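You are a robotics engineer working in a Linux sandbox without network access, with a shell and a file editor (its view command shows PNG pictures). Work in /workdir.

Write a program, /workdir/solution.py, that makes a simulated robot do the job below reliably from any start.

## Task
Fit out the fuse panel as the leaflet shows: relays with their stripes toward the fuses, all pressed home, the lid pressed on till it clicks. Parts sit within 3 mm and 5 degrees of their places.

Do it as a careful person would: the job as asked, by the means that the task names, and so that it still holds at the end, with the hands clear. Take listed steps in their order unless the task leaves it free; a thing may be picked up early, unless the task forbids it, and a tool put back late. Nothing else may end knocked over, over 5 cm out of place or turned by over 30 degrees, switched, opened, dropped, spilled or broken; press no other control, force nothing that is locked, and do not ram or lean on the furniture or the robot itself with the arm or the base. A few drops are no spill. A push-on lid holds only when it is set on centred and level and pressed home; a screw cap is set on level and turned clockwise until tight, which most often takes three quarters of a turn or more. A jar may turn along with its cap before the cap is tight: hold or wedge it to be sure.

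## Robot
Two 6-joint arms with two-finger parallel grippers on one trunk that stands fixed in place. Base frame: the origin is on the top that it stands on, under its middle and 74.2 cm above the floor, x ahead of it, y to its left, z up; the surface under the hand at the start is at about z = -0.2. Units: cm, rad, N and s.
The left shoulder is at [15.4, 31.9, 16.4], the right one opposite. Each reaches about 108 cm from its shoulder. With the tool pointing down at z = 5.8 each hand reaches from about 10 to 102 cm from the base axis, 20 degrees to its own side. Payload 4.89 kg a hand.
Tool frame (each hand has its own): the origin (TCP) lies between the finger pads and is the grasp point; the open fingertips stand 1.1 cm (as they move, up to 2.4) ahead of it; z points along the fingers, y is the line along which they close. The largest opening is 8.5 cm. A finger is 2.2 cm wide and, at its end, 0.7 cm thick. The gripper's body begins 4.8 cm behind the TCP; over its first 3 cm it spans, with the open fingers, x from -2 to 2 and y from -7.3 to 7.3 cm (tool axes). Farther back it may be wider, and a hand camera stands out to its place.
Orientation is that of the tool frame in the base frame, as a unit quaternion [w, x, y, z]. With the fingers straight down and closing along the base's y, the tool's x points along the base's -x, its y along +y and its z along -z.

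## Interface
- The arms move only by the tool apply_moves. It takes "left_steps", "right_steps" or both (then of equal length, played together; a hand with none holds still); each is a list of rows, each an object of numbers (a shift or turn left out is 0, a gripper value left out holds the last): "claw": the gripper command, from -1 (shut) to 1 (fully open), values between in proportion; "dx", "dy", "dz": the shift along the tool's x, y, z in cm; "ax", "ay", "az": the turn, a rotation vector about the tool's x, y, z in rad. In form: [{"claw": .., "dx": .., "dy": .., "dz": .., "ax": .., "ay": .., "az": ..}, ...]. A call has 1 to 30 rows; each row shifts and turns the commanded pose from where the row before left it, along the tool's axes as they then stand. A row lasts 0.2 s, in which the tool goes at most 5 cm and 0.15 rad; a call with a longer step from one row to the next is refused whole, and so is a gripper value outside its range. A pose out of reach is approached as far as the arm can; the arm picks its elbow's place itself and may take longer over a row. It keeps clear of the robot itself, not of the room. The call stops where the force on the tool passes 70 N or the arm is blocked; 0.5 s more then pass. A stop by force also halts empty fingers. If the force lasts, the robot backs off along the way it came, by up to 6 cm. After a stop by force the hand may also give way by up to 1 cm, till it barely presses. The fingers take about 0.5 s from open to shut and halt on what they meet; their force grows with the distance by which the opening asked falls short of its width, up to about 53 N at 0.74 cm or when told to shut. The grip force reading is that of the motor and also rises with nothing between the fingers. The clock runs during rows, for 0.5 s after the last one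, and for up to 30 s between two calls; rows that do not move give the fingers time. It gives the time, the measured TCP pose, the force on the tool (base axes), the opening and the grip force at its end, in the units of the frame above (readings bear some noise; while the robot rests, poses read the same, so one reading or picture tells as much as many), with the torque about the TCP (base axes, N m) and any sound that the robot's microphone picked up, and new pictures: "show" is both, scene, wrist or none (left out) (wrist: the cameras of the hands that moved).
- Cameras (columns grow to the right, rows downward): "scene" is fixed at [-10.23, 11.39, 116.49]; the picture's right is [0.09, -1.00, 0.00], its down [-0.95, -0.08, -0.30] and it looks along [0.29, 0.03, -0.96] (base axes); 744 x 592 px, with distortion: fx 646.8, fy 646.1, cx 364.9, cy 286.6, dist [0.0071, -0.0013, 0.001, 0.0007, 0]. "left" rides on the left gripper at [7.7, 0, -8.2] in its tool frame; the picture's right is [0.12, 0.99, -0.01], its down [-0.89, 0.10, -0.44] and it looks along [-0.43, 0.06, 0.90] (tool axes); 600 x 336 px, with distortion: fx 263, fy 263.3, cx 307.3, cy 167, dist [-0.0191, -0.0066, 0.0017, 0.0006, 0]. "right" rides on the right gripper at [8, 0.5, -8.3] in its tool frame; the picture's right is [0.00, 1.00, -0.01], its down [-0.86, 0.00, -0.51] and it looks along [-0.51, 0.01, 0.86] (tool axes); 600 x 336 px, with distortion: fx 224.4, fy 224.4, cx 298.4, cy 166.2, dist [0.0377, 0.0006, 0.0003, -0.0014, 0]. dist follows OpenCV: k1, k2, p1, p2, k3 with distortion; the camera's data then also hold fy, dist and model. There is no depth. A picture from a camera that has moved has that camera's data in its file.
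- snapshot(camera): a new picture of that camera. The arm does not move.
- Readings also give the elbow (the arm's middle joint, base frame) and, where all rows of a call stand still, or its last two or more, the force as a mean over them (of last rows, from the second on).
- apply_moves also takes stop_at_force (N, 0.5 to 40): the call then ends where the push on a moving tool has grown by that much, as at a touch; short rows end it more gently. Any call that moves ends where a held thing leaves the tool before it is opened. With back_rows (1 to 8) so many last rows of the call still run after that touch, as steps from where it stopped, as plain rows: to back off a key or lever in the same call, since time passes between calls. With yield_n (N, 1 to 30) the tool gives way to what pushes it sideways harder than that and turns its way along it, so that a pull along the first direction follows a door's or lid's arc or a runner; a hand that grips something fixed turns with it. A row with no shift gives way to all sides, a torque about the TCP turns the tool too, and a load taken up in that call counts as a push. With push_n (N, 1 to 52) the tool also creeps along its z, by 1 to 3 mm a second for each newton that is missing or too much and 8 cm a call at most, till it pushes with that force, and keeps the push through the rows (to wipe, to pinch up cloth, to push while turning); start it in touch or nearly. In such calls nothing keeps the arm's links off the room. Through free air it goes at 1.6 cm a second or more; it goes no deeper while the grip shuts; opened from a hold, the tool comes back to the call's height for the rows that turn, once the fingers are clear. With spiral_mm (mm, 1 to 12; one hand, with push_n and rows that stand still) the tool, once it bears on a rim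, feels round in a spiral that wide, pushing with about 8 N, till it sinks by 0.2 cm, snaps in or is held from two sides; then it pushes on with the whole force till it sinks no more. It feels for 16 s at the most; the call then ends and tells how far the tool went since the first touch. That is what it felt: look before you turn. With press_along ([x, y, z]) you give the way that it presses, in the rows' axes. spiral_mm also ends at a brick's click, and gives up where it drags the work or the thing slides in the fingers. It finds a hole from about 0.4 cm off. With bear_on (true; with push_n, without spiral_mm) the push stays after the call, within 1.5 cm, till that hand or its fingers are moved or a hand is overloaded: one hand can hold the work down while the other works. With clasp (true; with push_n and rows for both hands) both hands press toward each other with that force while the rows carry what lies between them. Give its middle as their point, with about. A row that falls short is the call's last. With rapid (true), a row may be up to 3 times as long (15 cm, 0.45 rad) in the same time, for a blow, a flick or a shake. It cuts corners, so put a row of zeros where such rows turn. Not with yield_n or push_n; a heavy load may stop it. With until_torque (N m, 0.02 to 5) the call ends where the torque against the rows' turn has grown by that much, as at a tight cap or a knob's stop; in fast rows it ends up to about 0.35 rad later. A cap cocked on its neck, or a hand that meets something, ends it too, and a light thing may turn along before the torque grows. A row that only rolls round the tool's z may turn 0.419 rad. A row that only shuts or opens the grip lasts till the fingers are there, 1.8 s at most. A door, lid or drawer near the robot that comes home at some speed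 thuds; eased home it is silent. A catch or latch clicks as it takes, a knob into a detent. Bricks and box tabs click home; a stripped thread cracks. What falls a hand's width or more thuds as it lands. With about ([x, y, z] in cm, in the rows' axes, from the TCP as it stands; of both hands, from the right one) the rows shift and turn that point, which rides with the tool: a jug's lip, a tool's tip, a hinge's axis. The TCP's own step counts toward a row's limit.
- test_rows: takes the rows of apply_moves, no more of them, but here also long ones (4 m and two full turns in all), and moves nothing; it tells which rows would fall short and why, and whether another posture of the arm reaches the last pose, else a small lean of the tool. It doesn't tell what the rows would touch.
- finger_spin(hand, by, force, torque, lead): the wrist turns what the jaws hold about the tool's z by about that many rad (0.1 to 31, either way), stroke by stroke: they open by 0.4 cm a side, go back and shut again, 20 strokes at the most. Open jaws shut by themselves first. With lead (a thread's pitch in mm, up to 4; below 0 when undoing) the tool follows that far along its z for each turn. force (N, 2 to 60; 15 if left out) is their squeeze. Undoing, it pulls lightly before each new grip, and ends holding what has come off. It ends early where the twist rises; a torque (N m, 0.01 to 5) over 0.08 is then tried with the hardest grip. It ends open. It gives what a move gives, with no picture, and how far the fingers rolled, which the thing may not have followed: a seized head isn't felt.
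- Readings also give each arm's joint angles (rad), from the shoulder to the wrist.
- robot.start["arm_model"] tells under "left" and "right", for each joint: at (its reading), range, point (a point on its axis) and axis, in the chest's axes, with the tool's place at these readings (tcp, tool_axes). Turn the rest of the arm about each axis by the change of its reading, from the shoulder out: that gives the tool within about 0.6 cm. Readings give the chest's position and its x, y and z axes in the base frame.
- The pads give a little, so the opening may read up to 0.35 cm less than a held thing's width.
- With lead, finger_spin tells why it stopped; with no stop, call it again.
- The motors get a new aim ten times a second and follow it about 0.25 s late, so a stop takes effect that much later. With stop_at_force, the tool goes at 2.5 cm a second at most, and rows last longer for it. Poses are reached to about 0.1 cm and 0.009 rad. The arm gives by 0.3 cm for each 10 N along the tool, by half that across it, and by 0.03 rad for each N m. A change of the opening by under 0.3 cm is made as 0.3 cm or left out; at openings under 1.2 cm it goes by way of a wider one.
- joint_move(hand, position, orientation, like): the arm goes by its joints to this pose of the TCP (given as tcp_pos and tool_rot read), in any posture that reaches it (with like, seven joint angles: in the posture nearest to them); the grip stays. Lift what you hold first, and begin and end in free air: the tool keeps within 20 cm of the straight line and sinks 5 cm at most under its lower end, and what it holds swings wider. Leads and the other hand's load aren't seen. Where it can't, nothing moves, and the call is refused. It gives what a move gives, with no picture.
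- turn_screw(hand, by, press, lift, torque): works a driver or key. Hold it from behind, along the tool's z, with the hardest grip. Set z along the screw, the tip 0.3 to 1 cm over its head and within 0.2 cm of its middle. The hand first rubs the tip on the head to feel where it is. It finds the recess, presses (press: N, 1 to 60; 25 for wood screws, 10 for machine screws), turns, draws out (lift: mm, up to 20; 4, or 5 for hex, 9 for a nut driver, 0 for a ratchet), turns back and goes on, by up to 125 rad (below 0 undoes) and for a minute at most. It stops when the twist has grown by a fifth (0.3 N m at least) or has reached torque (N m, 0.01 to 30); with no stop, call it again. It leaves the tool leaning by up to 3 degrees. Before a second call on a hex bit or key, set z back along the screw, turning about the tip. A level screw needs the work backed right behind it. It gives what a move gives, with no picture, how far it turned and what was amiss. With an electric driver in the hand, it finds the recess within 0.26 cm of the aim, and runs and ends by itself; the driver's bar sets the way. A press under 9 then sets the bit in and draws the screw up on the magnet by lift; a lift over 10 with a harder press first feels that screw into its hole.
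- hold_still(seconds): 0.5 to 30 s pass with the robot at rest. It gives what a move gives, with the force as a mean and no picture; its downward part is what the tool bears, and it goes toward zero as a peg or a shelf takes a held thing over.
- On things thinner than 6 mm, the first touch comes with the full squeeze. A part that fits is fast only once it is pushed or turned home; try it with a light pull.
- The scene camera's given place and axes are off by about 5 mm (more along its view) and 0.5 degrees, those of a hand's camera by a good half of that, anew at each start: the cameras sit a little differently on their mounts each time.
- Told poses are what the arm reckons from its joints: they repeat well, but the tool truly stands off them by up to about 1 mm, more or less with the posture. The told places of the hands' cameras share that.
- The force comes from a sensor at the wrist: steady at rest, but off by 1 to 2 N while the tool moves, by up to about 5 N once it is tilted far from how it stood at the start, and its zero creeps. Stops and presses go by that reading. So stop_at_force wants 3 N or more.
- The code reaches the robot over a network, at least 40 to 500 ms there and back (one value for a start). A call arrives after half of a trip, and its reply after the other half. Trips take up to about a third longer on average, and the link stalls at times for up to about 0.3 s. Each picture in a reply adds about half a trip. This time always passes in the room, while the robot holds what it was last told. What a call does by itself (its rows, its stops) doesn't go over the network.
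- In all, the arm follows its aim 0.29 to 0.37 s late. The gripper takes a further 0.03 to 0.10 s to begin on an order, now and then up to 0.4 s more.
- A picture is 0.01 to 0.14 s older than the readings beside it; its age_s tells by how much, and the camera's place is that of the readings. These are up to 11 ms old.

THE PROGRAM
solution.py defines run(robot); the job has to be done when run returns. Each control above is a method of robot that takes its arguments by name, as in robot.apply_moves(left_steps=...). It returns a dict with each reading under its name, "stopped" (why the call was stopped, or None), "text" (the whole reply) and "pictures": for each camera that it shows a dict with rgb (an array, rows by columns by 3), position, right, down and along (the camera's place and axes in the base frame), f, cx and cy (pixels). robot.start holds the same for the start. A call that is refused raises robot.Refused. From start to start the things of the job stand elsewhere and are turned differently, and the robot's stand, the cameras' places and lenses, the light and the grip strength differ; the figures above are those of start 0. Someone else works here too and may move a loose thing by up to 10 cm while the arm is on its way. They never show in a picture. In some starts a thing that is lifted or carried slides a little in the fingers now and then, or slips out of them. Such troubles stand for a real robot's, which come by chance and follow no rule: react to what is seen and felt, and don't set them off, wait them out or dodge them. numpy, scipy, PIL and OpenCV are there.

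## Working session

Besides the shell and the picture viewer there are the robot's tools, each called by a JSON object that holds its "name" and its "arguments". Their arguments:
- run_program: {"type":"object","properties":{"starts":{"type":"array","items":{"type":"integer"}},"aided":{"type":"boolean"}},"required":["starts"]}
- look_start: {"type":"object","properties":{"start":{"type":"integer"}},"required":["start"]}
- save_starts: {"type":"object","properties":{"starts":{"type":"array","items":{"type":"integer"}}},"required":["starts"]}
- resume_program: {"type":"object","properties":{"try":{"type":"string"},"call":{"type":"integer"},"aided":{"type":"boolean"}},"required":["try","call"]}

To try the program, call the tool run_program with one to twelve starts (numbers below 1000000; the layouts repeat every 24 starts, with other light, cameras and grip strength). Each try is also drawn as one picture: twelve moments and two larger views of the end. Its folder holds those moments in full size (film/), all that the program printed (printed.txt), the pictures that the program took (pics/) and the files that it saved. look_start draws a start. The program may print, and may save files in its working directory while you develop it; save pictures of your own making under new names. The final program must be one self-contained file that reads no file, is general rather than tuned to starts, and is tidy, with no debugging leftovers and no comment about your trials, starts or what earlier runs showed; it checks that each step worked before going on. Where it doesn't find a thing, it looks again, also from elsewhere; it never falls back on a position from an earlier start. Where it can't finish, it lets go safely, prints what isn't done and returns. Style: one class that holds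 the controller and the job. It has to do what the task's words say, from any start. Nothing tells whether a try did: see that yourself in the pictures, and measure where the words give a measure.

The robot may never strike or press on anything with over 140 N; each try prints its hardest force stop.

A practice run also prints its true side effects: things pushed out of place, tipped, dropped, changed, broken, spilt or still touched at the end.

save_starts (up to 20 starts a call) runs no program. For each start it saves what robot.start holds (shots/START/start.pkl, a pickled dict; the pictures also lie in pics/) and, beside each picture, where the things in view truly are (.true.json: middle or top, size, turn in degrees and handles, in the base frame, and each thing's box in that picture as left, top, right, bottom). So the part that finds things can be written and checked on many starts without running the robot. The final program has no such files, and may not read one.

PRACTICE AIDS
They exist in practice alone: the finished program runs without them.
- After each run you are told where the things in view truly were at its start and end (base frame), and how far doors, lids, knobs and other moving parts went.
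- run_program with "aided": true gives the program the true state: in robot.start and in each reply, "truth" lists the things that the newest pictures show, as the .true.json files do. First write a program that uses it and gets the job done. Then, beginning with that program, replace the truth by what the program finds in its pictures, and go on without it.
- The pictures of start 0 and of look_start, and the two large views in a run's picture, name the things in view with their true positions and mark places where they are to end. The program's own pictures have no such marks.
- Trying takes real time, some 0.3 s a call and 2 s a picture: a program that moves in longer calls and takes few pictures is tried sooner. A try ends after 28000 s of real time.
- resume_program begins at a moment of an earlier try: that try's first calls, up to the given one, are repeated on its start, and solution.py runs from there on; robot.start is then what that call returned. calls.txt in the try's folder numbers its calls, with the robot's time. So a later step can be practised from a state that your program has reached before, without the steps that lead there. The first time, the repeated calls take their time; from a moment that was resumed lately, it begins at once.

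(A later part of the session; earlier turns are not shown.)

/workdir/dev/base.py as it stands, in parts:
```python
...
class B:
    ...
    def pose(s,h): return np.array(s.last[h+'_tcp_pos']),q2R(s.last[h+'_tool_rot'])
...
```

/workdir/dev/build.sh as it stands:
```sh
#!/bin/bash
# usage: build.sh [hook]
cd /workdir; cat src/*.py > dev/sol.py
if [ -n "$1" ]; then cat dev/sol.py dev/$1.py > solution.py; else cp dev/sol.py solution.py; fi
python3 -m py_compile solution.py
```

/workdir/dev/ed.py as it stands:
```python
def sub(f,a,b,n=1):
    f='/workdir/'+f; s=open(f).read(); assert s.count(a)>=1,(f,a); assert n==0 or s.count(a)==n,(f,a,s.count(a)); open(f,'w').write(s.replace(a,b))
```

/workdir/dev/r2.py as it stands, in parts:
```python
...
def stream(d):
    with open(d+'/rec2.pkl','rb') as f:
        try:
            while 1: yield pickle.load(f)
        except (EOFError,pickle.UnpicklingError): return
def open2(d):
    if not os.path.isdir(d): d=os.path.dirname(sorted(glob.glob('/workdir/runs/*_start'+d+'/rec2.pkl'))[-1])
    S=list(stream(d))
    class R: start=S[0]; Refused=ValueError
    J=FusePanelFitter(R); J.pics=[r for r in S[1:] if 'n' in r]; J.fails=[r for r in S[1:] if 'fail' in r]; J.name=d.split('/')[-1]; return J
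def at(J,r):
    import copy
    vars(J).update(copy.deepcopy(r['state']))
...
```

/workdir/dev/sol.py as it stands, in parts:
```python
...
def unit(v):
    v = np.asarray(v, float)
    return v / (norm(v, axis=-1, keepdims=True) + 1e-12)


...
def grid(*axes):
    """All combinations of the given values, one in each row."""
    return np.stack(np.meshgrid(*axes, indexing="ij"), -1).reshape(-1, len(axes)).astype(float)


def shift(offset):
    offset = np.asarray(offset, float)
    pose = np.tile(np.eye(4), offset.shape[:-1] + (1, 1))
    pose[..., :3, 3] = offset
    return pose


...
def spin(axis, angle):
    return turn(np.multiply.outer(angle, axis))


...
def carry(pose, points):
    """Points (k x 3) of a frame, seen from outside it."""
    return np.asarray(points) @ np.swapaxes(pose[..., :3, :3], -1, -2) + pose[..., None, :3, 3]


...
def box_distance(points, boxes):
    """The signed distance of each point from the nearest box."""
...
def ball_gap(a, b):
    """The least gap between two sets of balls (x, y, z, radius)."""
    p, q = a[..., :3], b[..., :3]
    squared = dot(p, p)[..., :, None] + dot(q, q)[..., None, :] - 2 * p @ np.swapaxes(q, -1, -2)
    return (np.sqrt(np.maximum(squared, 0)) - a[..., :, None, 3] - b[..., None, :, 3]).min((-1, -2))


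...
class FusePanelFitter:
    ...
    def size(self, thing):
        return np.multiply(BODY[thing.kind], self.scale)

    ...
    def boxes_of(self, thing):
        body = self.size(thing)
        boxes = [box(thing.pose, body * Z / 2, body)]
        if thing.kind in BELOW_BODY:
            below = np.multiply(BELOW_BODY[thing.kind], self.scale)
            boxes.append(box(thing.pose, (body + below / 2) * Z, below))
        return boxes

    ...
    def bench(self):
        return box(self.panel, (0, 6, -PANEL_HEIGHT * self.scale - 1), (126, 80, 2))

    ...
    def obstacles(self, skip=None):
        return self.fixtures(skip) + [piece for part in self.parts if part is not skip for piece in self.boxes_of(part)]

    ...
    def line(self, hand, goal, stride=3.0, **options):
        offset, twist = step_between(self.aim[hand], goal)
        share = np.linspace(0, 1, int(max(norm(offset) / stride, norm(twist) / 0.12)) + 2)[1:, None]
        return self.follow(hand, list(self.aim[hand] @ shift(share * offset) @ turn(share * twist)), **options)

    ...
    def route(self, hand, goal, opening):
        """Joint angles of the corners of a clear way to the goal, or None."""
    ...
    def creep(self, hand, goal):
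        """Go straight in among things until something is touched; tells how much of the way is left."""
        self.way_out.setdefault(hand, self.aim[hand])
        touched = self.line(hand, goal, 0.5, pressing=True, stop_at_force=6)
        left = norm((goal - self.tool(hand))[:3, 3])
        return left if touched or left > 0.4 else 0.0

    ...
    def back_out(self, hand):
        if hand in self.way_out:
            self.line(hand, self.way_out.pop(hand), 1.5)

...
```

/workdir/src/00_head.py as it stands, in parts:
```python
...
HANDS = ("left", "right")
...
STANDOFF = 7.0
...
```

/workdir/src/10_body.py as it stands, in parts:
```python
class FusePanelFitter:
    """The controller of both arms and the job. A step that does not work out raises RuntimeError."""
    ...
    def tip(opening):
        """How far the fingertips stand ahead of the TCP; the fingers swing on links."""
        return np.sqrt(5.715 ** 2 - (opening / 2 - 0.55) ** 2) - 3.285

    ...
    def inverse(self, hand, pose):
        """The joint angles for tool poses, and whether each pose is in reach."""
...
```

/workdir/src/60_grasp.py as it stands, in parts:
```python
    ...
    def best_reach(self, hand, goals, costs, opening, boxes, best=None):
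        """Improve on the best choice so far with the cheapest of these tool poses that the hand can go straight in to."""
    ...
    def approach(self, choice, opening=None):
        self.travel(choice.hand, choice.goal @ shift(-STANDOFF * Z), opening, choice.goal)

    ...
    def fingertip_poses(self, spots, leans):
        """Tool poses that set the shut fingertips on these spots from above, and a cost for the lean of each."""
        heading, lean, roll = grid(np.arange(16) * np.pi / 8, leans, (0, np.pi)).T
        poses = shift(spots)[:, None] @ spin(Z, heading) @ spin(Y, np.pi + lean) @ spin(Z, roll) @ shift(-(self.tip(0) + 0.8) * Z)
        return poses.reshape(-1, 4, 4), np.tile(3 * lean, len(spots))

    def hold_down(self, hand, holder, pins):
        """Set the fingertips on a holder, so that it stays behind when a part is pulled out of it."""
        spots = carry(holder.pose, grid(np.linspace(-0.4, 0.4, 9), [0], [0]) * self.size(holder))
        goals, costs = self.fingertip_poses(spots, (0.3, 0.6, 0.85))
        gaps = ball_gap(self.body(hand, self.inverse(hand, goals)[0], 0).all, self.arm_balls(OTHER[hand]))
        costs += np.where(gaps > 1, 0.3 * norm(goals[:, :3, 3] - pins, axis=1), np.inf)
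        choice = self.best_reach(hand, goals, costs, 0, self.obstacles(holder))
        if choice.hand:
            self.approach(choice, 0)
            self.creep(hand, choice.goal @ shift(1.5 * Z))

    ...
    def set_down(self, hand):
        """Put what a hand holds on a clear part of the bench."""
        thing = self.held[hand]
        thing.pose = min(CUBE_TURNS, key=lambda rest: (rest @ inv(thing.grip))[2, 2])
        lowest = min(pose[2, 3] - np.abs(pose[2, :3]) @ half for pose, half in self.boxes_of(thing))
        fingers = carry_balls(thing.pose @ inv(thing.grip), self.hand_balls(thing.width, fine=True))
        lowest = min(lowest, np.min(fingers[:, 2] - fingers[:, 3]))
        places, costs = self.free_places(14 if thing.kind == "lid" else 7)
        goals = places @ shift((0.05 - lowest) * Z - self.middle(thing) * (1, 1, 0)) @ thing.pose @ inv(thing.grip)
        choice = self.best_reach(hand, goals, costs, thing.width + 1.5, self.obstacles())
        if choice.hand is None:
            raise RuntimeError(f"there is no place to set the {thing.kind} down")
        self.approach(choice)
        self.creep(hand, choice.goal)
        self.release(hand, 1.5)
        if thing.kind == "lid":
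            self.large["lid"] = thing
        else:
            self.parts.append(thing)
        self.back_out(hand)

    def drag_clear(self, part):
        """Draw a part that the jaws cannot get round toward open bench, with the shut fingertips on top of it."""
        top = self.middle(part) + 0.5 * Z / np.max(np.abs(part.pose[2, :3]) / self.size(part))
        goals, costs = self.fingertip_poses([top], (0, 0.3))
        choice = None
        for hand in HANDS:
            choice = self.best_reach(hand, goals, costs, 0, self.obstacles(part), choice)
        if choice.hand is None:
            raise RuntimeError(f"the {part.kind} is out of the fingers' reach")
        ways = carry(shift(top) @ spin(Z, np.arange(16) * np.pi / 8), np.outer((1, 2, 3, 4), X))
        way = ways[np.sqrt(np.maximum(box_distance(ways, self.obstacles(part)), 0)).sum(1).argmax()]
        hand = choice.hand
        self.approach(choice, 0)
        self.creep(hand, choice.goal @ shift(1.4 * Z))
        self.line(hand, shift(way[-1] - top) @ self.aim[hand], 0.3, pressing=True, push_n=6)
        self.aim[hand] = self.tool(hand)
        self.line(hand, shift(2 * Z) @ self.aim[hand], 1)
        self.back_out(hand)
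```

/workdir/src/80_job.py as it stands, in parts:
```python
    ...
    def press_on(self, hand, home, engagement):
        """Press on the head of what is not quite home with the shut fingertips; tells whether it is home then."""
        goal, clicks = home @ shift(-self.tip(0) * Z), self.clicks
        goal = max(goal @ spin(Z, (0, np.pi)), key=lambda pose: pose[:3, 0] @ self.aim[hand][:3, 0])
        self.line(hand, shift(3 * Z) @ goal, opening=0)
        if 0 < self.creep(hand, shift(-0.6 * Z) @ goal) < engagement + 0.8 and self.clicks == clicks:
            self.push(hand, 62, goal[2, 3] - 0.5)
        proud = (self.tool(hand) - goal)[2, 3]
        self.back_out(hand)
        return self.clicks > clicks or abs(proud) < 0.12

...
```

View /workdir/tmp/a.png

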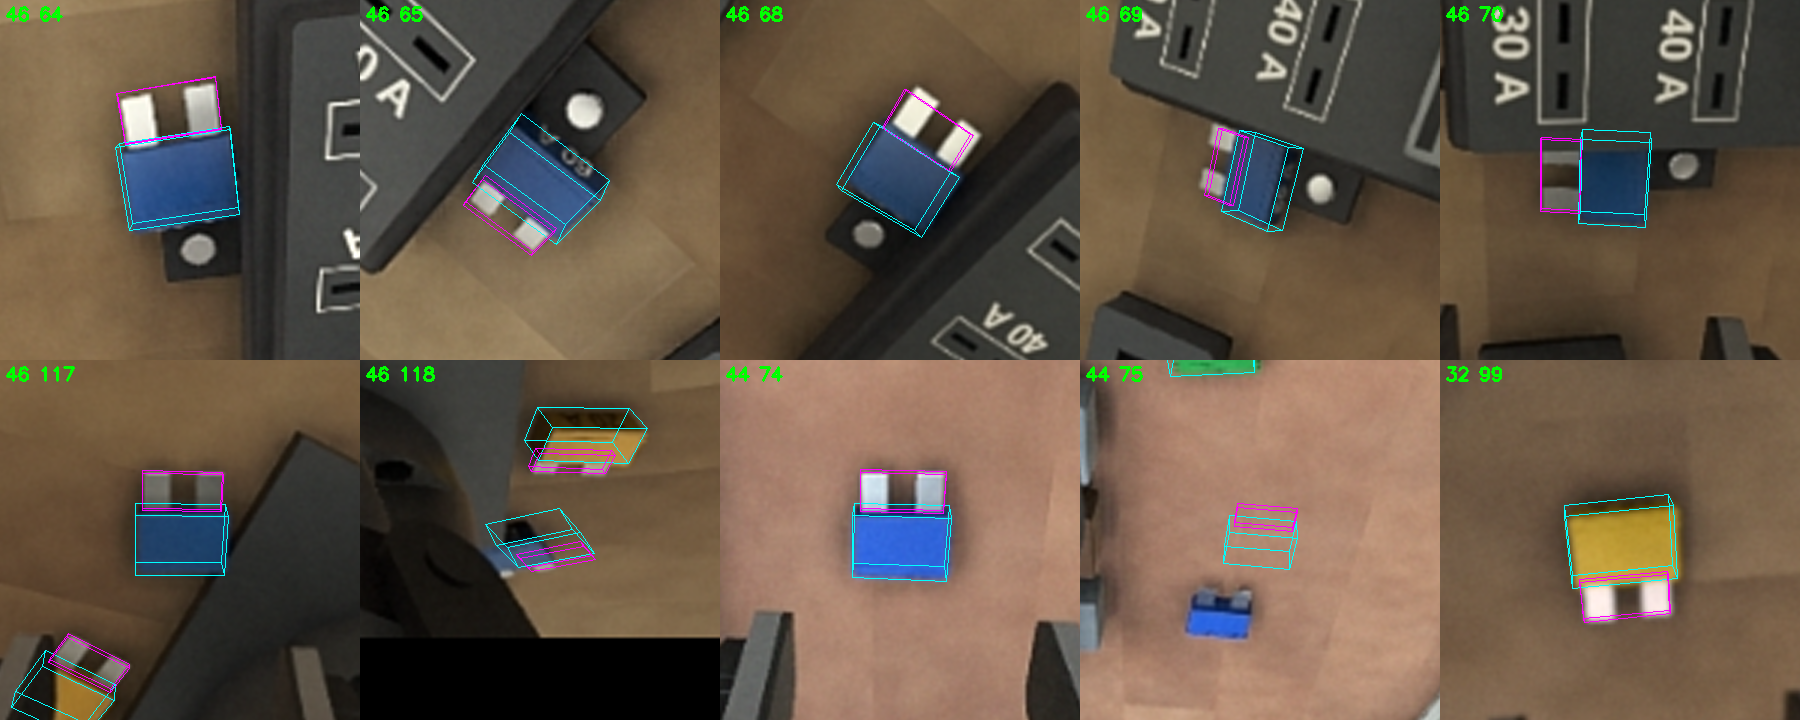

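```bash
cd /workdir; grep -hE -A2 "pick_up .* c([5-9]|1[0-9])\." runs/014*/log.txt runs/015_start{24,26,32,37,38,44,46}/log.txt | grep -v "fit_seat\|^--\|plan_meeting" | cut -c10-100 | paste - - | grep -v "met something\|fell short" | head -20
```

```text
  pick_up fuse[33.   2.2  0.2] q0.81 h41 left c8.8 o5.0 call 317 pic 90	  set_down left call 323 pic 91
  note_parts pics[91, 92] [39.95  1.91  0.23] 8 -> [fuse[39.9  1.8  0.2] q0.82 h40]	  pick_up fuse[6.3 6.6 0.2] q0.75 h5 left c8.2 o4.5 call 366 pic 101
  set_down left call 371 pic 102	  note_parts pics[102, 103] [36.   19.95  0.23] 8 -> [fuse[36.1 19.9  0.2] q0.76 h4]
  pick_up fuse[12.4 -0.7  0.2] q0.85 h125 left c8.0 o4.5 call 556 pic 147	  set_down left call 563 pic 148
  note_parts pics[148, 149] [36.96  6.18  0.24] 8 -> [fuse[36.9  6.2  0.2] q0.86 h127]	  pick_up fuse[19.  -8.9 -0.3] q0.78 h145 right c5.2 o3.5 call 275 pic 83
  hand_over right (1, 1) call 280 pic 84	  pick_up fuse[42.2 -9.5 -0.3] q0.81 h-131 left c8.8 o5.2 call 525 pic 144
  set_down left call 532 pic 145	  note_parts pics[145, 146] [38.57  3.23 -0.25] 8 -> [fuse[38.5  3.3 -0.3] q0.81 h-131]
  pick_up fuse[31.9 19.8  0.8] q0.80 h141 right c7.2 o4.5 call 559 pic 148	  set_down right call 565 pic 149
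   *call 569 right {'stop_at_force': 6} the force on the tool changed by as much as was ask	  pick_up fuse[14.1 30.8  0.4] q0.85 h18 right c5.1 o4.5 call 634 pic 165
  pick_up fuse[ 6.2 -6.2  0.2] q0.80 h136 right c8.0 o4.6 call 314 pic 90	  set_down right call 321 pic 91
  note_parts pics[91, 92] [ 8.97 10.9   0.18] 8 -> [fuse[ 9.  10.9  0.2] q0.81 h137]	  pick_up fuse[10.   1.7  0.2] q0.79 h47 left c10.3 o5.1 call 431 pic 114
  set_down left call 438 pic 115	  note_parts pics[115, 116] [ 0.6  27.37  0.18] 8 -> [fuse[ 0.7 27.4  0.2] q0.82 h46]
  pick_up fuse[18.5 43.5  0.1] q0.87 h140 right c8.2 o4.6 call 317 pic 85	  set_down right call 324 pic 86
  note_parts pics[86, 87] [41.69 21.79  0.13] 8 -> [fuse[41.7 21.8  0.1] q0.86 h138]	  pick_up fuse[25.1 56.5  0.1] q0.83 h56 left c7.2 o4.6 call 400 pic 104
  set_down left call 407 pic 105	  note_parts pics[105, 106] [18.3  35.67  0.13] 8 -> [fuse[18.2 35.7  0.1] q0.81 h49]
  pick_up fuse[41.5  1.2  0.1] q0.82 h46 right c5.9 o3.4 call 428 pic 110	  hand_over right (1, 3) call 433 pic 111
 stand_clear  call 727 pic 186	  pick_up fuse[ 0.3 30.9 -0.3] q0.85 h-139 right c11.0 o4.6 call 261 pic 68
   !! pick_up the jaws did not close on the fuse call 272 pic 71	  pick_up fuse[ 0.3 30.8 -0.3] q0.83 h-139 right c11.2 o4.6 call 277 pic 73
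  set_down right call 295 pic 77	   *call 299 right {'stop_at_force': 6} the force on the tool changed by as much as was ask
  pick_up fuse[ 8.7  2.7 -0.3] q0.81 h125 right c10.6 o5.1 call 314 pic 82	  set_down right call 321 pic 83
```

```bash
cd /workdir; python3 - <<'E'
import sys; sys.path.insert(0,'dev')
from ed import sub
s=open('src/60_grasp.py').read()
s=s[:s.index('    def drag_clear')]+'''    def plan_shove(self, part):
        """Where to set the shut fingertips down behind a hemmed-in part, and the stroke that takes it to open bench."""
        middle, boxes = self.middle(part), self.obstacles(part)
        outline = np.vstack([carry(pose, grid(*[(-1, 0, 1)] * 3) * half) for pose, half in self.boxes_of(part)])
        outline[:, 2] = middle[2]
        posts = np.vstack([self.posts(hand) for hand in HANDS])
        level = min(part.pose[:3, :3].T, key=lambda axis: abs(axis[2])) * (1, 1, 0)
        lengths, best = np.arange(0, 10, 0.5), Item(cost=np.inf, hand=None)
        for eighth in range(8):
            way = spin(Z, eighth * np.pi / 4)[:3, :3] @ unit(level)
            places = outline + lengths[:, None, None] * way
            gaps = np.minimum(box_distance(places, boxes).min(1), ball_gap(np.insert(places, 3, 3, -1), posts) / 2)
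            gains = (np.minimum(gaps, 2.2) - gaps[0] - 0.05 * lengths) * (np.minimum.accumulate(gaps) > min(gaps[0], 0) - 0.25)
            if gains.max() < 0.3:
                continue
            behind = np.max((middle - outline) @ way) + 1.4
            stroke = (lengths[gains.argmax()] + 0.6) * way
            goals, costs = self.fingertip_poses(middle - behind * way + np.outer((-0.9, -0.6), Z), (0, 0.3))
            swept = [(shift(-share * stroke) @ pose, half) for pose, half in boxes for share in (0, 0.33, 0.67, 1)]
            for hand in HANDS:
                best = self.best_reach(hand, goals, costs + eighth % 2 - 2 * gains.max(), 0, swept, best)
                vars(best).setdefault("stroke", stroke)
        return best

    def shove_clear(self, part):
        choice = self.plan_shove(part)
        hand = choice.hand
        if hand is None:
            raise RuntimeError(f"the {part.kind} is out of the fingers' reach")
        self.approach(choice, 0)
        if self.creep(hand, choice.goal):
            self.line(hand, shift(0.2 * Z) @ self.aim[hand])
        self.creep(hand, shift(choice.stroke) @ self.aim[hand])
        self.way_out[hand] = self.aim[hand] @ shift(-STANDOFF * Z)
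        self.back_out(hand)
        part.pose = shift(0.7 * choice.stroke) @ part.pose
'''
s=s.replace('shift(-(self.tip(0) + 0.8) * Z)','shift(-self.tip(0) * Z)').replace('[0], [0]) * self.size(holder))','[0], [-0.5]) * self.size(holder))').replace('(-0.9, -0.6)','(-0.2, 0.1)')
s=s.replace('self.creep(hand, choice.goal @ shift(1.5 * Z))','self.creep(hand, shift(-1.5 * Z) @ choice.goal)')
open('src/60_grasp.py','w').write(s)
sub('src/80_job.py','''            if choice.hand is None:
                self.drag_clear(part)''','''            if choice.hand is None or (choice.cost > 6 and part.failures % 3 == 0):
                self.shove_clear(part)''')
sub('dev/log.py','drag_clear','shove_clear')
E
dev/build.sh log; cat > dev/t_shove.py <<'E'
import sys; sys.path.insert(0,'/workdir/dev')
from r2 import *
J=open2('46')
for n,pt in ((66,(23.5,-3.9,0)),(70,(23.5,-3.9,0)),(70,(.3,30.8,0))):
    at(J,J.pics[n]); p=min(J.parts,key=lambda p:norm(J.middle(p)-pt)); t=time.time(); b=J.plan_shove(p); print(J.middle(p),J.table,vars(b),time.time()-t)
d='/workdir/runs/015_start43'; S=stream(d)
class R: start=next(S); Refused=ValueError
J=FusePanelFitter(R); r=next(r for r in S if r.get('n')==44); at(J,r)
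q=J.inverse('right',J.aim['right']@shift(7*Z))[0]; J.reply['right_joint angles']=np.insert(q,2,0)
J.approach=lambda c,o:print(vars(c), J.route('left',J.inverse('left',c.goal@shift(-7*Z))[0],4) is not None); J.creep=lambda *a:0
J.hold_down('left',J.large['relay holder'],np.array([31.7,-17,1]))
E
python3 dev/t_shove.py
```

```text
[23.56 -3.91 -0.02] -0.7761064957514345 {'cost': np.float64(-1.6371741488795373), 'hand': 'right', 'goal': array([[ 0.  ,  1.  ,  0.  , 26.03],
       [ 1.  , -0.  ,  0.  , -3.38],
       [ 0.  ,  0.  , -1.  ,  2.49],
       [ 0.  ,  0.  ,  0.  ,  1.  ]]), 'opening': 0, 'stroke': array([-8.9 , -1.91,  0.  ])} 0.3936185836791992
[23.32 -3.88  0.01] -0.7761064957514345 {'cost': np.float64(-2.0332022994540293), 'hand': 'right', 'goal': array([[ 0.  ,  1.  ,  0.  , 25.79],
       [ 1.  , -0.  ,  0.  , -3.48],
       [ 0.  ,  0.  , -1.  ,  2.51],
       [ 0.  ,  0.  ,  0.  ,  1.  ]]), 'opening': 0, 'stroke': array([-8.99, -1.44,  0.  ])} 0.5561444759368896
[ 0.31 30.85 -0.35] -0.7761064957514345 {'cost': inf, 'hand': None, 'stroke': array([-8.68,  2.74,  0.  ])} 0.18796443939208984
{'cost': np.float64(4.229700387976486), 'hand': 'left', 'goal': array([[-0.37,  0.92,  0.11, 30.23],
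       [ 0.88,  0.38, -0.27, -8.15],
       [-0.3 , -0.  , -0.96,  4.67],
       [ 0.  ,  0.  ,  0.  ,  1.  ]]), 'opening': 0} True
```

```bash
cd /workdir; ls; wc -l src/*.py; cat dev/build.sh; ls runs 2>/dev/null | tail -5; ls -d */ 
```

```text
__pycache__
dev
old
pics
runs
shots
solution.py
src
start0
tmp
   58 src/00_head.py
   84 src/05_math.py
  135 src/10_body.py
  259 src/20_motion.py
  108 src/30_camera.py
  117 src/40_panel.py
   52 src/45_leaflet.py
  243 src/50_things.py
  107 src/55_survey.py
  210 src/60_grasp.py
   99 src/70_pass.py
  161 src/80_job.py
 1633 total
#!/bin/bash
# usage: build.sh [hook]
cd /workdir; cat src/*.py > dev/sol.py
if [ -n "$1" ]; then cat dev/sol.py dev/$1.py > solution.py; else cp dev/sol.py solution.py; fi
python3 -m py_compile solution.py
015_start44
015_start46
016_start32
017_start0
017_start1
__pycache__/
dev/
old/
pics/
runs/
shots/
src/
start0/
tmp/
```

```bash
cd /workdir; cat src/80_job.py
```

```text
    # ------------------------------------------------------------------ pressing home

    def hover(self, hand, homes):
        """Bring what a hand holds over the handiest of the poses in which it may end; tells which."""
        thing = self.held[hand]
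        choice = self.best_reach(hand, homes @ inv(thing.grip), np.zeros(len(homes)), thing.width, [self.leaflet_box(0.3)])
        if choice.hand is None:
            raise RuntimeError(f"the {hand} hand cannot bring the {thing.kind} to its place")
        self.travel(hand, shift(STANDOFF * Z) @ choice.goal, onward=choice.goal)
        return choice.goal @ thing.grip

    def feel_in(self, hand, home, engagement):
        """Lower what a hand holds, feel for the way in and push; tells whether it went in."""
        goal, clicks = home @ inv(self.held[hand].grip), self.clicks
        if self.creep(hand, shift((engagement + 0.3) * Z) @ goal) > 0.6:
            return False
        found = self.play(hand, [STILL] * 3, push_n=12, spiral_mm=4, press_along=(-self.tool(hand)[2, :3]).tolist())
        self.aim[hand] = self.tool(hand)
        if found and self.clicks == clicks:
            self.push(hand, 36, goal[2, 3] - 0.4)
        return self.clicks > clicks or (bool(found) and self.is_held_in(hand))

    def press_on(self, hand, home, engagement):
        """Press on the head of what is not quite home with the shut fingertips; tells whether it is home then."""
        goal, clicks = home @ shift(-self.tip(0) * Z), self.clicks
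        goal = max(goal @ spin(Z, (0, np.pi)), key=lambda pose: pose[:3, 0] @ self.aim[hand][:3, 0])
        self.line(hand, shift(3 * Z) @ goal, opening=0)
        if 0 < self.creep(hand, shift(-0.6 * Z) @ goal) < engagement + 0.8 and self.clicks == clicks:
            self.push(hand, 62, goal[2, 3] - 0.5)
        proud = (self.tool(hand) - goal)[2, 3]
        self.back_out(hand)
        return self.clicks > clicks or abs(proud) < 0.12

    def plug_in(self, hand, seat):
        part, clicks = self.held[hand], self.clicks
        homes = self.seat_pose(seat, hand) @ spin(Z, [0] if part.kind == "relay" else [0, np.pi])
        engagement = BELOW_BODY[part.kind][2] * self.scale
        for attempt in range(2):
            self.hover(hand, homes)
            slid, turned = map(norm, step_between(part.grip, self.measure_grip(hand, [self.look(hand)])))
            if attempt or slid > 0.3 or turned > 0.13:
                side_view = self.look_at((self.tool(hand) @ part.grip)[:3, 3], (-0.8, INWARD[hand], 0.6), 17, [OTHER[hand]])
                part.grip = self.measure_grip(hand, [side_view, self.look(hand)])
            if not self.by_head(part.grip):
                raise RuntimeError(f"the {part.kind} does not sit right in the fingers")
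            home = self.hover(hand, homes)
            if self.feel_in(hand, home, engagement):
                break
            self.back_out(hand)
        else:
            raise RuntimeError(f"the {part.kind} does not go into its socket")
        self.release(hand, 0.9)
        self.lost_at = home[:3, 3]
        self.back_out(hand)
        if self.clicks == clicks and not self.press_on(hand, home, engagement):
            raise RuntimeError(f"the {part.kind} did not go home")
        part.pose, self.seated[seat] = home, part

    # ------------------------------------------------------------------ the job

    def fit_seat(self, seat):
        """Find the part for a seat, get it by its head and plug it in."""
        for _ in range(4):
            part = self.locate(seat)
            choice = self.plan_grasp(part)
            part.failures += 1
            if choice.hand is None or (choice.cost > 6 and part.failures % 3 == 0):
                self.shove_clear(part)
                continue
            self.pick_up(part, choice)
            if self.by_head(self.held[choice.hand].grip):
                return self.plug_in(choice.hand, seat)
            if self.passable(self.held[choice.hand]):
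                return self.plug_in(self.hand_over(choice.hand), seat)
            self.set_down(choice.hand)
        raise RuntimeError("there is no good hold on the part")

    def locate_lid(self):
        for _ in range(4):
            if "lid" not in self.large:
                self.survey()
                continue
            known = self.large.pop("lid")
            lid = self.note_large("lid", self.look_round(self.middle(known), known.pose[:3, 1], 30, 3))
            if lid and norm(self.middle(lid) - self.middle(known)) < 3:
                return lid
        raise RuntimeError("the lid is not to be found")

    def fit_lid(self):
        lid = self.locate_lid()
        choice = self.plan_grasp(lid)
        if choice.hand is None:
            raise RuntimeError("the lid is out of reach")
        hand, clicks = choice.hand, self.clicks
        self.pick_up(lid, choice)
        engagement = (PANEL_HEIGHT - LEDGE_HEIGHT) * self.scale
        height = (BELOW_BODY["lid"][2] + BODY["lid"][2]) * self.scale - engagement
        home = self.hover(hand, self.panel_for[hand] @ frame(height * Z, -Z, Y) @ spin(Z, (0, np.pi)))
        if not self.feel_in(hand, home, engagement):
            raise RuntimeError("the lid does not go on")
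        self.large["lid"] = self.release(hand, 1.5)
        self.back_out(hand)
        if self.clicks == clicks and not self.press_on(hand, home, engagement):
            raise RuntimeError("the lid did not click")
        self.lid_on = True

    def recover(self):
        """After a setback: get the hands into free air and empty."""
        for hand in HANDS:
            self.back_out(hand)
        for hand in HANDS:
            if self.held[hand]:
                self.set_down(hand)

    def insist(self, tries, step, *arguments):
        """Try a step until it works; tells whether it did."""
        for _ in range(tries):
            try:
                self.recover()
                step(*arguments)
                return True
            except (RuntimeError, self.robot.Refused) as setback:
                print(f"{step.__name__}{list(arguments)}: {setback}")
                self.aim = {hand: self.tool(hand) for hand in HANDS}
                self.setbacks += 1
        return False

    def get_bearings(self):
        """Find the panel and the leaflet, calibrate both cameras on them, and look over the bench."""
        for hand in HANDS:
            self.line(hand, shift(max(38 - self.aim[hand][2, 3], 0) * Z * (self.panel is None)) @ self.aim[hand])
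        wide = self.find_landmarks()
        for hand in (wide.hand, OTHER[wide.hand]):
            self.study_panel(hand)
            wide.pose = wide.told @ self.lens[wide.hand]
            self.leaflet = self.find_leaflet(wide) or self.leaflet
            self.study_leaflet(hand)
        self.survey()

    def stand_clear(self):
        over_panel = np.insert(self.panel[:3, 3] + np.outer((0, 12), Z), 3, 15, 1)
        for hand in HANDS:
            self.make_room(hand, over_panel, 5)

    def work(self):
        """The leaflet's steps in their order: the relays, the middle row, the front row, the lid."""
        if self.insist(4, self.get_bearings):
            for row, _, column in product(range(3), range(2), range(5)):
                if (row, column) not in self.seated and self.setbacks < 20:
                    self.insist(4, self.fit_seat, (row, column))
            if len(self.seated) == len(SEATS):
                self.insist(6, self.fit_lid)
            self.insist(3, self.stand_clear)
        missing = [f"the {self.seat_kind(seat)} in row {seat[0] + 1}, place {seat[1] + 1}" for seat in SEATS if seat not in self.seated]
        missing += ["the lid"] * (not self.lid_on)
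        print("Not done: " + "; ".join(missing) if missing else "The panel is fitted out and its lid is on.")


def run(robot):
    FusePanelFitter(robot).work()
```

```bash
cd /workdir; cat src/00_head.py src/05_math.py src/10_body.py
```

```text
"""Fit out the fuse panel as its leaflet shows.

One hand picks a part up as it lies, the other takes it over by its head and plugs it in.
Lengths are in cm, angles in rad, forces in N; poses are 4 x 4 matrices in the base frame.
"""
from itertools import product
from types import SimpleNamespace as Item

import cv2
import numpy as np
from numpy.linalg import inv, norm
from scipy.optimize import least_squares, linear_sum_assignment
from scipy.spatial.transform import Rotation

X, Y, Z = np.eye(3)
HANDS = ("left", "right")
OTHER = {"left": "right", "right": "left"}
INWARD = {"left": -1, "right": 1}
ROW_KEYS = ("dx", "dy", "dz", "ax", "ay", "az")
STILL = {"dx": 0.0}
WIDEST = 8.5
STANDOFF = 7.0
STIFFNESS = 33.0
CELL = 0.4

# Joint limits, narrowed so that the arm keeps away from its singular postures.
JOINT_LOW = np.array([-1.7, -1.3, 0.35, -1.0, 0.35, -2.95])
JOINT_HIGH = np.array([2.6, 1.6, 2.75, 4.6, 2.7, 2.95])
JOINT_COST = np.array([2.0, 2.0, 1.5, 1.0, 1.0, 1.0])

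# The kit at scale 1. A part's frame has its origin on the head, z along the pins, x along the
# row and y away from a relay's stripe. The panel's frame lies on its top, y toward the relays.
PITCH = 3.8
ROWS = (4.2, -0.4, -4.4)
PANEL_HEIGHT = 4.0
LEDGE_HEIGHT = 2.6
OUTLINE = {"relay": (3.12, 3.12), "fuse": (3.165, 1.165)}
BODY = {"relay": (2.8, 2.8, 2.53), "fuse": (2.92, 0.89, 2.16), "lid": (5.6, 1.6, 2.0),
        "fuse holder": (21.0, 10.0, 2.0), "relay holder": (22.6, 5.2, 2.0)}
BELOW_BODY = {"relay": (1.8, 2.0, 1.17), "fuse": (2.5, 0.2, 1.27), "lid": (20.85, 14.25, 4.8)}
PINS = {"relay": ((0, -0.85, Y), (-0.84, 0, Y), (0.84, 0, Y), (0, 0.85, X)), "fuse": ((-0.82, 0, X), (0.82, 0, X))}
PIN_WIDTH = {"relay": 0.63, "fuse": 0.82}
SEATS = [(row, column) for row in range(3) for column in range(5)]

# The strokes printed on a relay's head, as two ends and a thickness: stripe, switch symbol, "12 V".
RELAY_PRINT = ((-0.95, -0.97, 0.95, -0.97, 0.43), (-0.9, -0.4, -0.35, -0.4, 0.02), (0.9, -0.4, 0.3, -0.4, 0.02),
               (0.3, -0.4, -0.3, 0, 0.02), (0.7, 0.35, 0.7, 0.95, 0.14), (0.05, 0.37, 0.4, 0.37, 0.12),
               (0.4, 0.4, 0.08, 0.8, 0.12), (0.1, 0.92, 0.38, 0.92, 0.1), (-0.62, 0.35, -0.4, 0.95, 0.1),
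               (-0.62, 0.35, -0.86, 0.95, 0.1))

# The leaflet leans back. Its drawings, in sheet widths from the middle of its foot: middle, half
# size and tilt. The last two show the finished panel, aslant and from above.
LEAFLET_SLOPE = 1.04
LEAFLET_HEIGHT = 0.71
DRAWINGS = np.array([(-0.356, 0.481, 0.090, 0.055, -0.16), (-0.116, 0.440, 0.092, 0.058, -0.16),
                     (0.123, 0.447, 0.090, 0.056, -0.16), (0.362, 0.447, 0.090, 0.056, -0.16),
                     (-0.356, 0.130, 0.093, 0.066, -0.16), (-0.060, 0.157, 0.138, 0.090, -0.16),
                     (0.301, 0.141, 0.135, 0.093, 0.0)])


def unit(v):
    v = np.asarray(v, float)
    return v / (norm(v, axis=-1, keepdims=True) + 1e-12)


def dot(a, b):
    return np.sum(a * b, axis=-1)


def ramp(value, low, high):
    return np.clip((value - low) / (high - low), 0, 1)


def grid(*axes):
    """All combinations of the given values, one in each row."""
    return np.stack(np.meshgrid(*axes, indexing="ij"), -1).reshape(-1, len(axes)).astype(float)


def shift(offset):
    offset = np.asarray(offset, float)
    pose = np.tile(np.eye(4), offset.shape[:-1] + (1, 1))
    pose[..., :3, 3] = offset
    return pose


def turn(vector):
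    vector = np.asarray(vector, float)
    pose = shift(np.zeros_like(vector))
    pose[..., :3, :3] = Rotation.from_rotvec(vector.reshape(-1, 3)).as_matrix().reshape(vector.shape + (3,))
    return pose


def spin(axis, angle):
    return turn(np.multiply.outer(angle, axis))


def frame(origin, z, y):
    """The pose with this z axis whose y axis is nearest to the one given."""
    origin, z, y = np.broadcast_arrays(origin, unit(z), y)
    x = unit(np.cross(y, z))
    pose = shift(origin)
    pose[..., :3, :3] = np.stack([x, np.cross(z, x), z], -1)
    return pose


def carry(pose, points):
    """Points (k x 3) of a frame, seen from outside it."""
    return np.asarray(points) @ np.swapaxes(pose[..., :3, :3], -1, -2) + pose[..., None, :3, 3]


def step_between(a, b):
    """The shift and the rotation vector that lead from pose a to pose b, in the axes of a."""
    step = inv(a) @ b
    return step[:3, 3], Rotation.from_matrix(step[:3, :3]).as_rotvec()


def box(pose, middle, size):
    return pose @ shift(middle), np.asarray(size, float) / 2


def box_distance(points, boxes):
    """The signed distance of each point from the nearest box."""
    nearest = np.full(points.shape[:-1], np.inf)
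    for pose, half in boxes:
        beyond = np.abs((points - pose[:3, 3]) @ pose[:3, :3]) - half
        nearest = np.minimum(nearest, norm(np.maximum(beyond, 0), axis=-1) + np.minimum(beyond.max(-1), 0))
    return nearest


def ball_gap(a, b):
    """The least gap between two sets of balls (x, y, z, radius)."""
    p, q = a[..., :3], b[..., :3]
    squared = dot(p, p)[..., :, None] + dot(q, q)[..., None, :] - 2 * p @ np.swapaxes(q, -1, -2)
    return (np.sqrt(np.maximum(squared, 0)) - a[..., :, None, 3] - b[..., None, :, 3]).min((-1, -2))


def carry_balls(pose, balls):
    centres = carry(pose, balls[:, :3])
    return np.concatenate([centres, np.broadcast_to(balls[:, 3:], centres.shape[:-1] + (1,))], -1)


CUBE_TURNS = turn(Rotation.create_group("O").as_rotvec())


class FusePanelFitter:
    """The controller of both arms and the job. A step that does not work out raises RuntimeError."""

    def __init__(self, robot):
        self.robot = robot
        self.reply = robot.start
        self.random = np.random.default_rng(0)
        self.aim = {hand: self.tool(hand) for hand in HANDS}
        self.mounts = {hand: [inv(self.tool(hand)) @ self.told_pose(robot.start["pictures"][hand])] for hand in HANDS}
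        self.lens = {hand: np.eye(4) for hand in HANDS}
        self.rays = {}
        self.white = {}
        self.wood = {}
        self.held = {hand: None for hand in HANDS}
        self.way_out = {}
        self.clicks = 0
        self.setbacks = 0
        self.scale = 0.96
        self.table = 0.0
        self.headroom = 30.0
        self.panel = None
        self.panel_for = {}
        self.leaflet = None
        self.large = {}
        self.parts = []
        self.lost_at = None
        self.plan = {}
        self.seated = {}
        self.lid_on = False

    # ------------------------------------------------------------------ the robot's shape

    def tool(self, hand):
        pose = shift(self.reply[hand + "_tcp_pos"])
        pose[:3, :3] = Rotation.from_quat(np.roll(self.reply[hand + "_tool_rot"], -1)).as_matrix()
        return pose

    def joints(self, hand):
        return np.delete(self.reply[hand + "_joint angles"], 2)

    def opening(self, hand):
        return float(np.clip(self.reply[hand + "_gripper_width"], 0, WIDEST))

    @staticmethod
    def tip(opening):
        """How far the fingertips stand ahead of the TCP; the fingers swing on links."""
        return np.sqrt(5.715 ** 2 - (opening / 2 - 0.55) ** 2) - 3.285

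    def shoulder(self, hand):
        return np.add(self.robot.start["arm_model"][hand]["point"][0], self.robot.start["chest position"])

    def forward(self, hand, joints):
        """The tool's pose and the corners of the arm's links at these joint angles."""
        side = INWARD[hand]
        pan, lift, elbow, pitch, yaw, roll = np.moveaxis(np.asarray(joints)[..., None], -2, 0)
        out = np.cos(pan) * X + side * np.sin(pan) * Y
        across = side * np.cross(Z, out)
        root = self.shoulder(hand) + 0 * out
        knee = root + 42.5 * (np.sin(lift) * out + np.cos(lift) * Z)
        wrist = knee + 39.2 * (np.sin(lift + elbow) * out + np.cos(lift + elbow) * Z)
        slope = lift + elbow - pitch
        link = np.cos(slope) * out - np.sin(slope) * Z
        z = np.cos(yaw) * across - np.sin(yaw) * (np.cos(slope) * Z + np.sin(slope) * out)
        x = -np.cos(roll) * link - side * np.sin(roll) * np.cross(z, link)
        bend = wrist + 13.4 * across
        hub = bend + 10 * link
        corners = [root - 11 * Z, root, root + 14 * across, knee + 14 * across, knee, wrist, wrist - 1.5 * across,
                   bend, bend - 2 * link, hub, hub - 2 * z, hub + 9 * z]
        return frame(hub + 24.2 * z, z, np.cross(z, x)), np.stack(corners, -2)

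    def inverse(self, hand, pose):
        """The joint angles for tool poses, and whether each pose is in reach."""
        side = INWARD[hand]
        x, z = pose[..., :3, 0], pose[..., :3, 2]
        hub = pose[..., :3, 3] - 24.2 * z - self.shoulder(hand)
        radius = norm(hub[..., :2], axis=-1)
        pan = side * np.arctan2(hub[..., 1], hub[..., 0]) - np.arcsin(13.4 / np.maximum(radius, 13.4))
        out = np.multiply.outer(np.cos(pan), X) + side * np.multiply.outer(np.sin(pan), Y)
        yaw = np.arccos(np.clip(side * dot(z, np.cross(Z, out)), -1, 1))
        slope = np.arctan2(-dot(z, out), -z[..., 2])
        link = np.cos(slope)[..., None] * out - np.multiply.outer(np.sin(slope), Z)
        ahead, above = dot(hub - 10 * link, out), (hub - 10 * link)[..., 2]
        elbow = np.arccos(np.clip((ahead ** 2 + above ** 2 - 42.5 ** 2 - 39.2 ** 2) / (2 * 42.5 * 39.2), -1, 1))
        lift = np.arctan2(ahead, above) - np.arctan2(39.2 * np.sin(elbow), 42.5 + 39.2 * np.cos(elbow))
        pitch = (lift + elbow - slope + 1.3) % (2 * np.pi) - 1.3
        roll = np.arctan2(-side * dot(np.cross(z, link), x), -dot(link, x))
        joints = np.stack([pan, lift, elbow, pitch, yaw, roll], -1)
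        return joints, (radius > 17) & np.all((joints > JOINT_LOW) & (joints < JOINT_HIGH), -1)

    def hand_balls(self, opening, fine=False):
        """The gripper and its camera as balls in the tool frame; fine ones follow the fingers closely."""
        tip, jaw, palm = self.tip(opening), opening / 2, 4.2 if fine else 5
        balls = [(0, 0, -13, palm), (0, 0, -10.6, palm), (0, 0, -7.5, 2.9), (8.5, 0, -9.4, 2.7), (5.3, 0, -10.5, 1.3)]
        knuckle = np.array([0, 5.3, -6.3 - 0.28 * opening, 1.6])
        finger = [(0, 2.2, -7.8, 2.4), *np.linspace((0, jaw + 2, tip - 5.3, 1.5), knuckle, 4 if fine else 3)]
        if fine:
            finger += [(x, jaw + y, tip - 0.15, 0.15) for x in np.linspace(-0.95, 0.95, 7) for y in (0.15, 0.6)]
            finger += [(x, jaw + y, tip - z, 0.35) for x in np.linspace(-0.78, 0.78, 4)
                       for y, first in ((0.37, 0.55), (1.05, 1.15)) for z in np.arange(first, 3.8, 0.6)]
            finger += [(x, jaw + 0.8, tip - 4.4, 0.8) for x in (-1.2, 0, 1.2)]
            finger += [(x, jaw / 2 + 1, tip / 2 - 6, 0.9) for x in (-1.1, 1.1)]
        else:
            finger += [(0, jaw + 0.6, tip - 0.9, 1.3), (0, jaw + 0.7, tip - 2.5, 1.4), (0, jaw + 0.8, tip - 4.6, 2)]
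        return np.vstack([balls, finger, np.multiply(finger, (1, -1, 1, 1))])

    def body(self, hand, joints, opening=None, fine=False):
        """An arm as balls, in groups from its root to its hand. Unless fine, the large links get the berth that the robot gives them."""
        tool, corners = self.forward(hand, joints)

        def link(first, count, *radii):
            share = np.linspace(0, 1, count)[:, None]
            centres = corners[..., first, None, :] * (1 - share) + corners[..., first + 1, None, :] * share
            radius = np.interp(share, np.linspace(0, 1, len(radii)), radii) + 1.5 * (first < 6 and not fine)
            return np.concatenate([centres, np.broadcast_to(radius, centres.shape[:-1] + (1,))], -1)

        groups = Item(root=np.concatenate([link(0, 3, 7.8, 6.8), link(1, 3, 6.8, 7.5), link(2, 9, 6.5, 5, 5, 5, 6.5)], -2),
                      forearm=np.concatenate([link(3, 3, 7.5, 6.5), link(4, 9, 6, 4.6, 4.4, 4.4, 4.6)], -2),
                      knuckle=link(6, 4, 4.8),
                      wrist=np.concatenate([link(8, 4, 4.8), link(10, 4, 4.8, 4.2)], -2),
                      hand=carry_balls(tool, self.hand_balls(self.opening(hand) if opening is None else opening, fine)))
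        groups.all = np.concatenate(list(vars(groups).values()), -2)
        groups.tool, groups.hub = tool, corners[..., 9, :]
        return groups

    @staticmethod
    def mast():
        """The camera mast between the arms, as balls."""
        return np.vstack([[(0, 0, 2, 6.2)], np.linspace((-8, 0, 11, 4), (5.5, 0, 11, 3.6), 5),
                          np.linspace((0, 0, 13, 3.2), (-16, 0, 85, 3.6), 18), [(-10, 0, 95, 12)]])

    def posts(self, hand):
        """The parts of the robot that cannot give way to an arm."""
        return np.vstack([self.mast(), [(*(self.shoulder(OTHER[hand]) - drop * Z), 9.3 - 0.05 * drop) for drop in (0, 6, 11)]])
```

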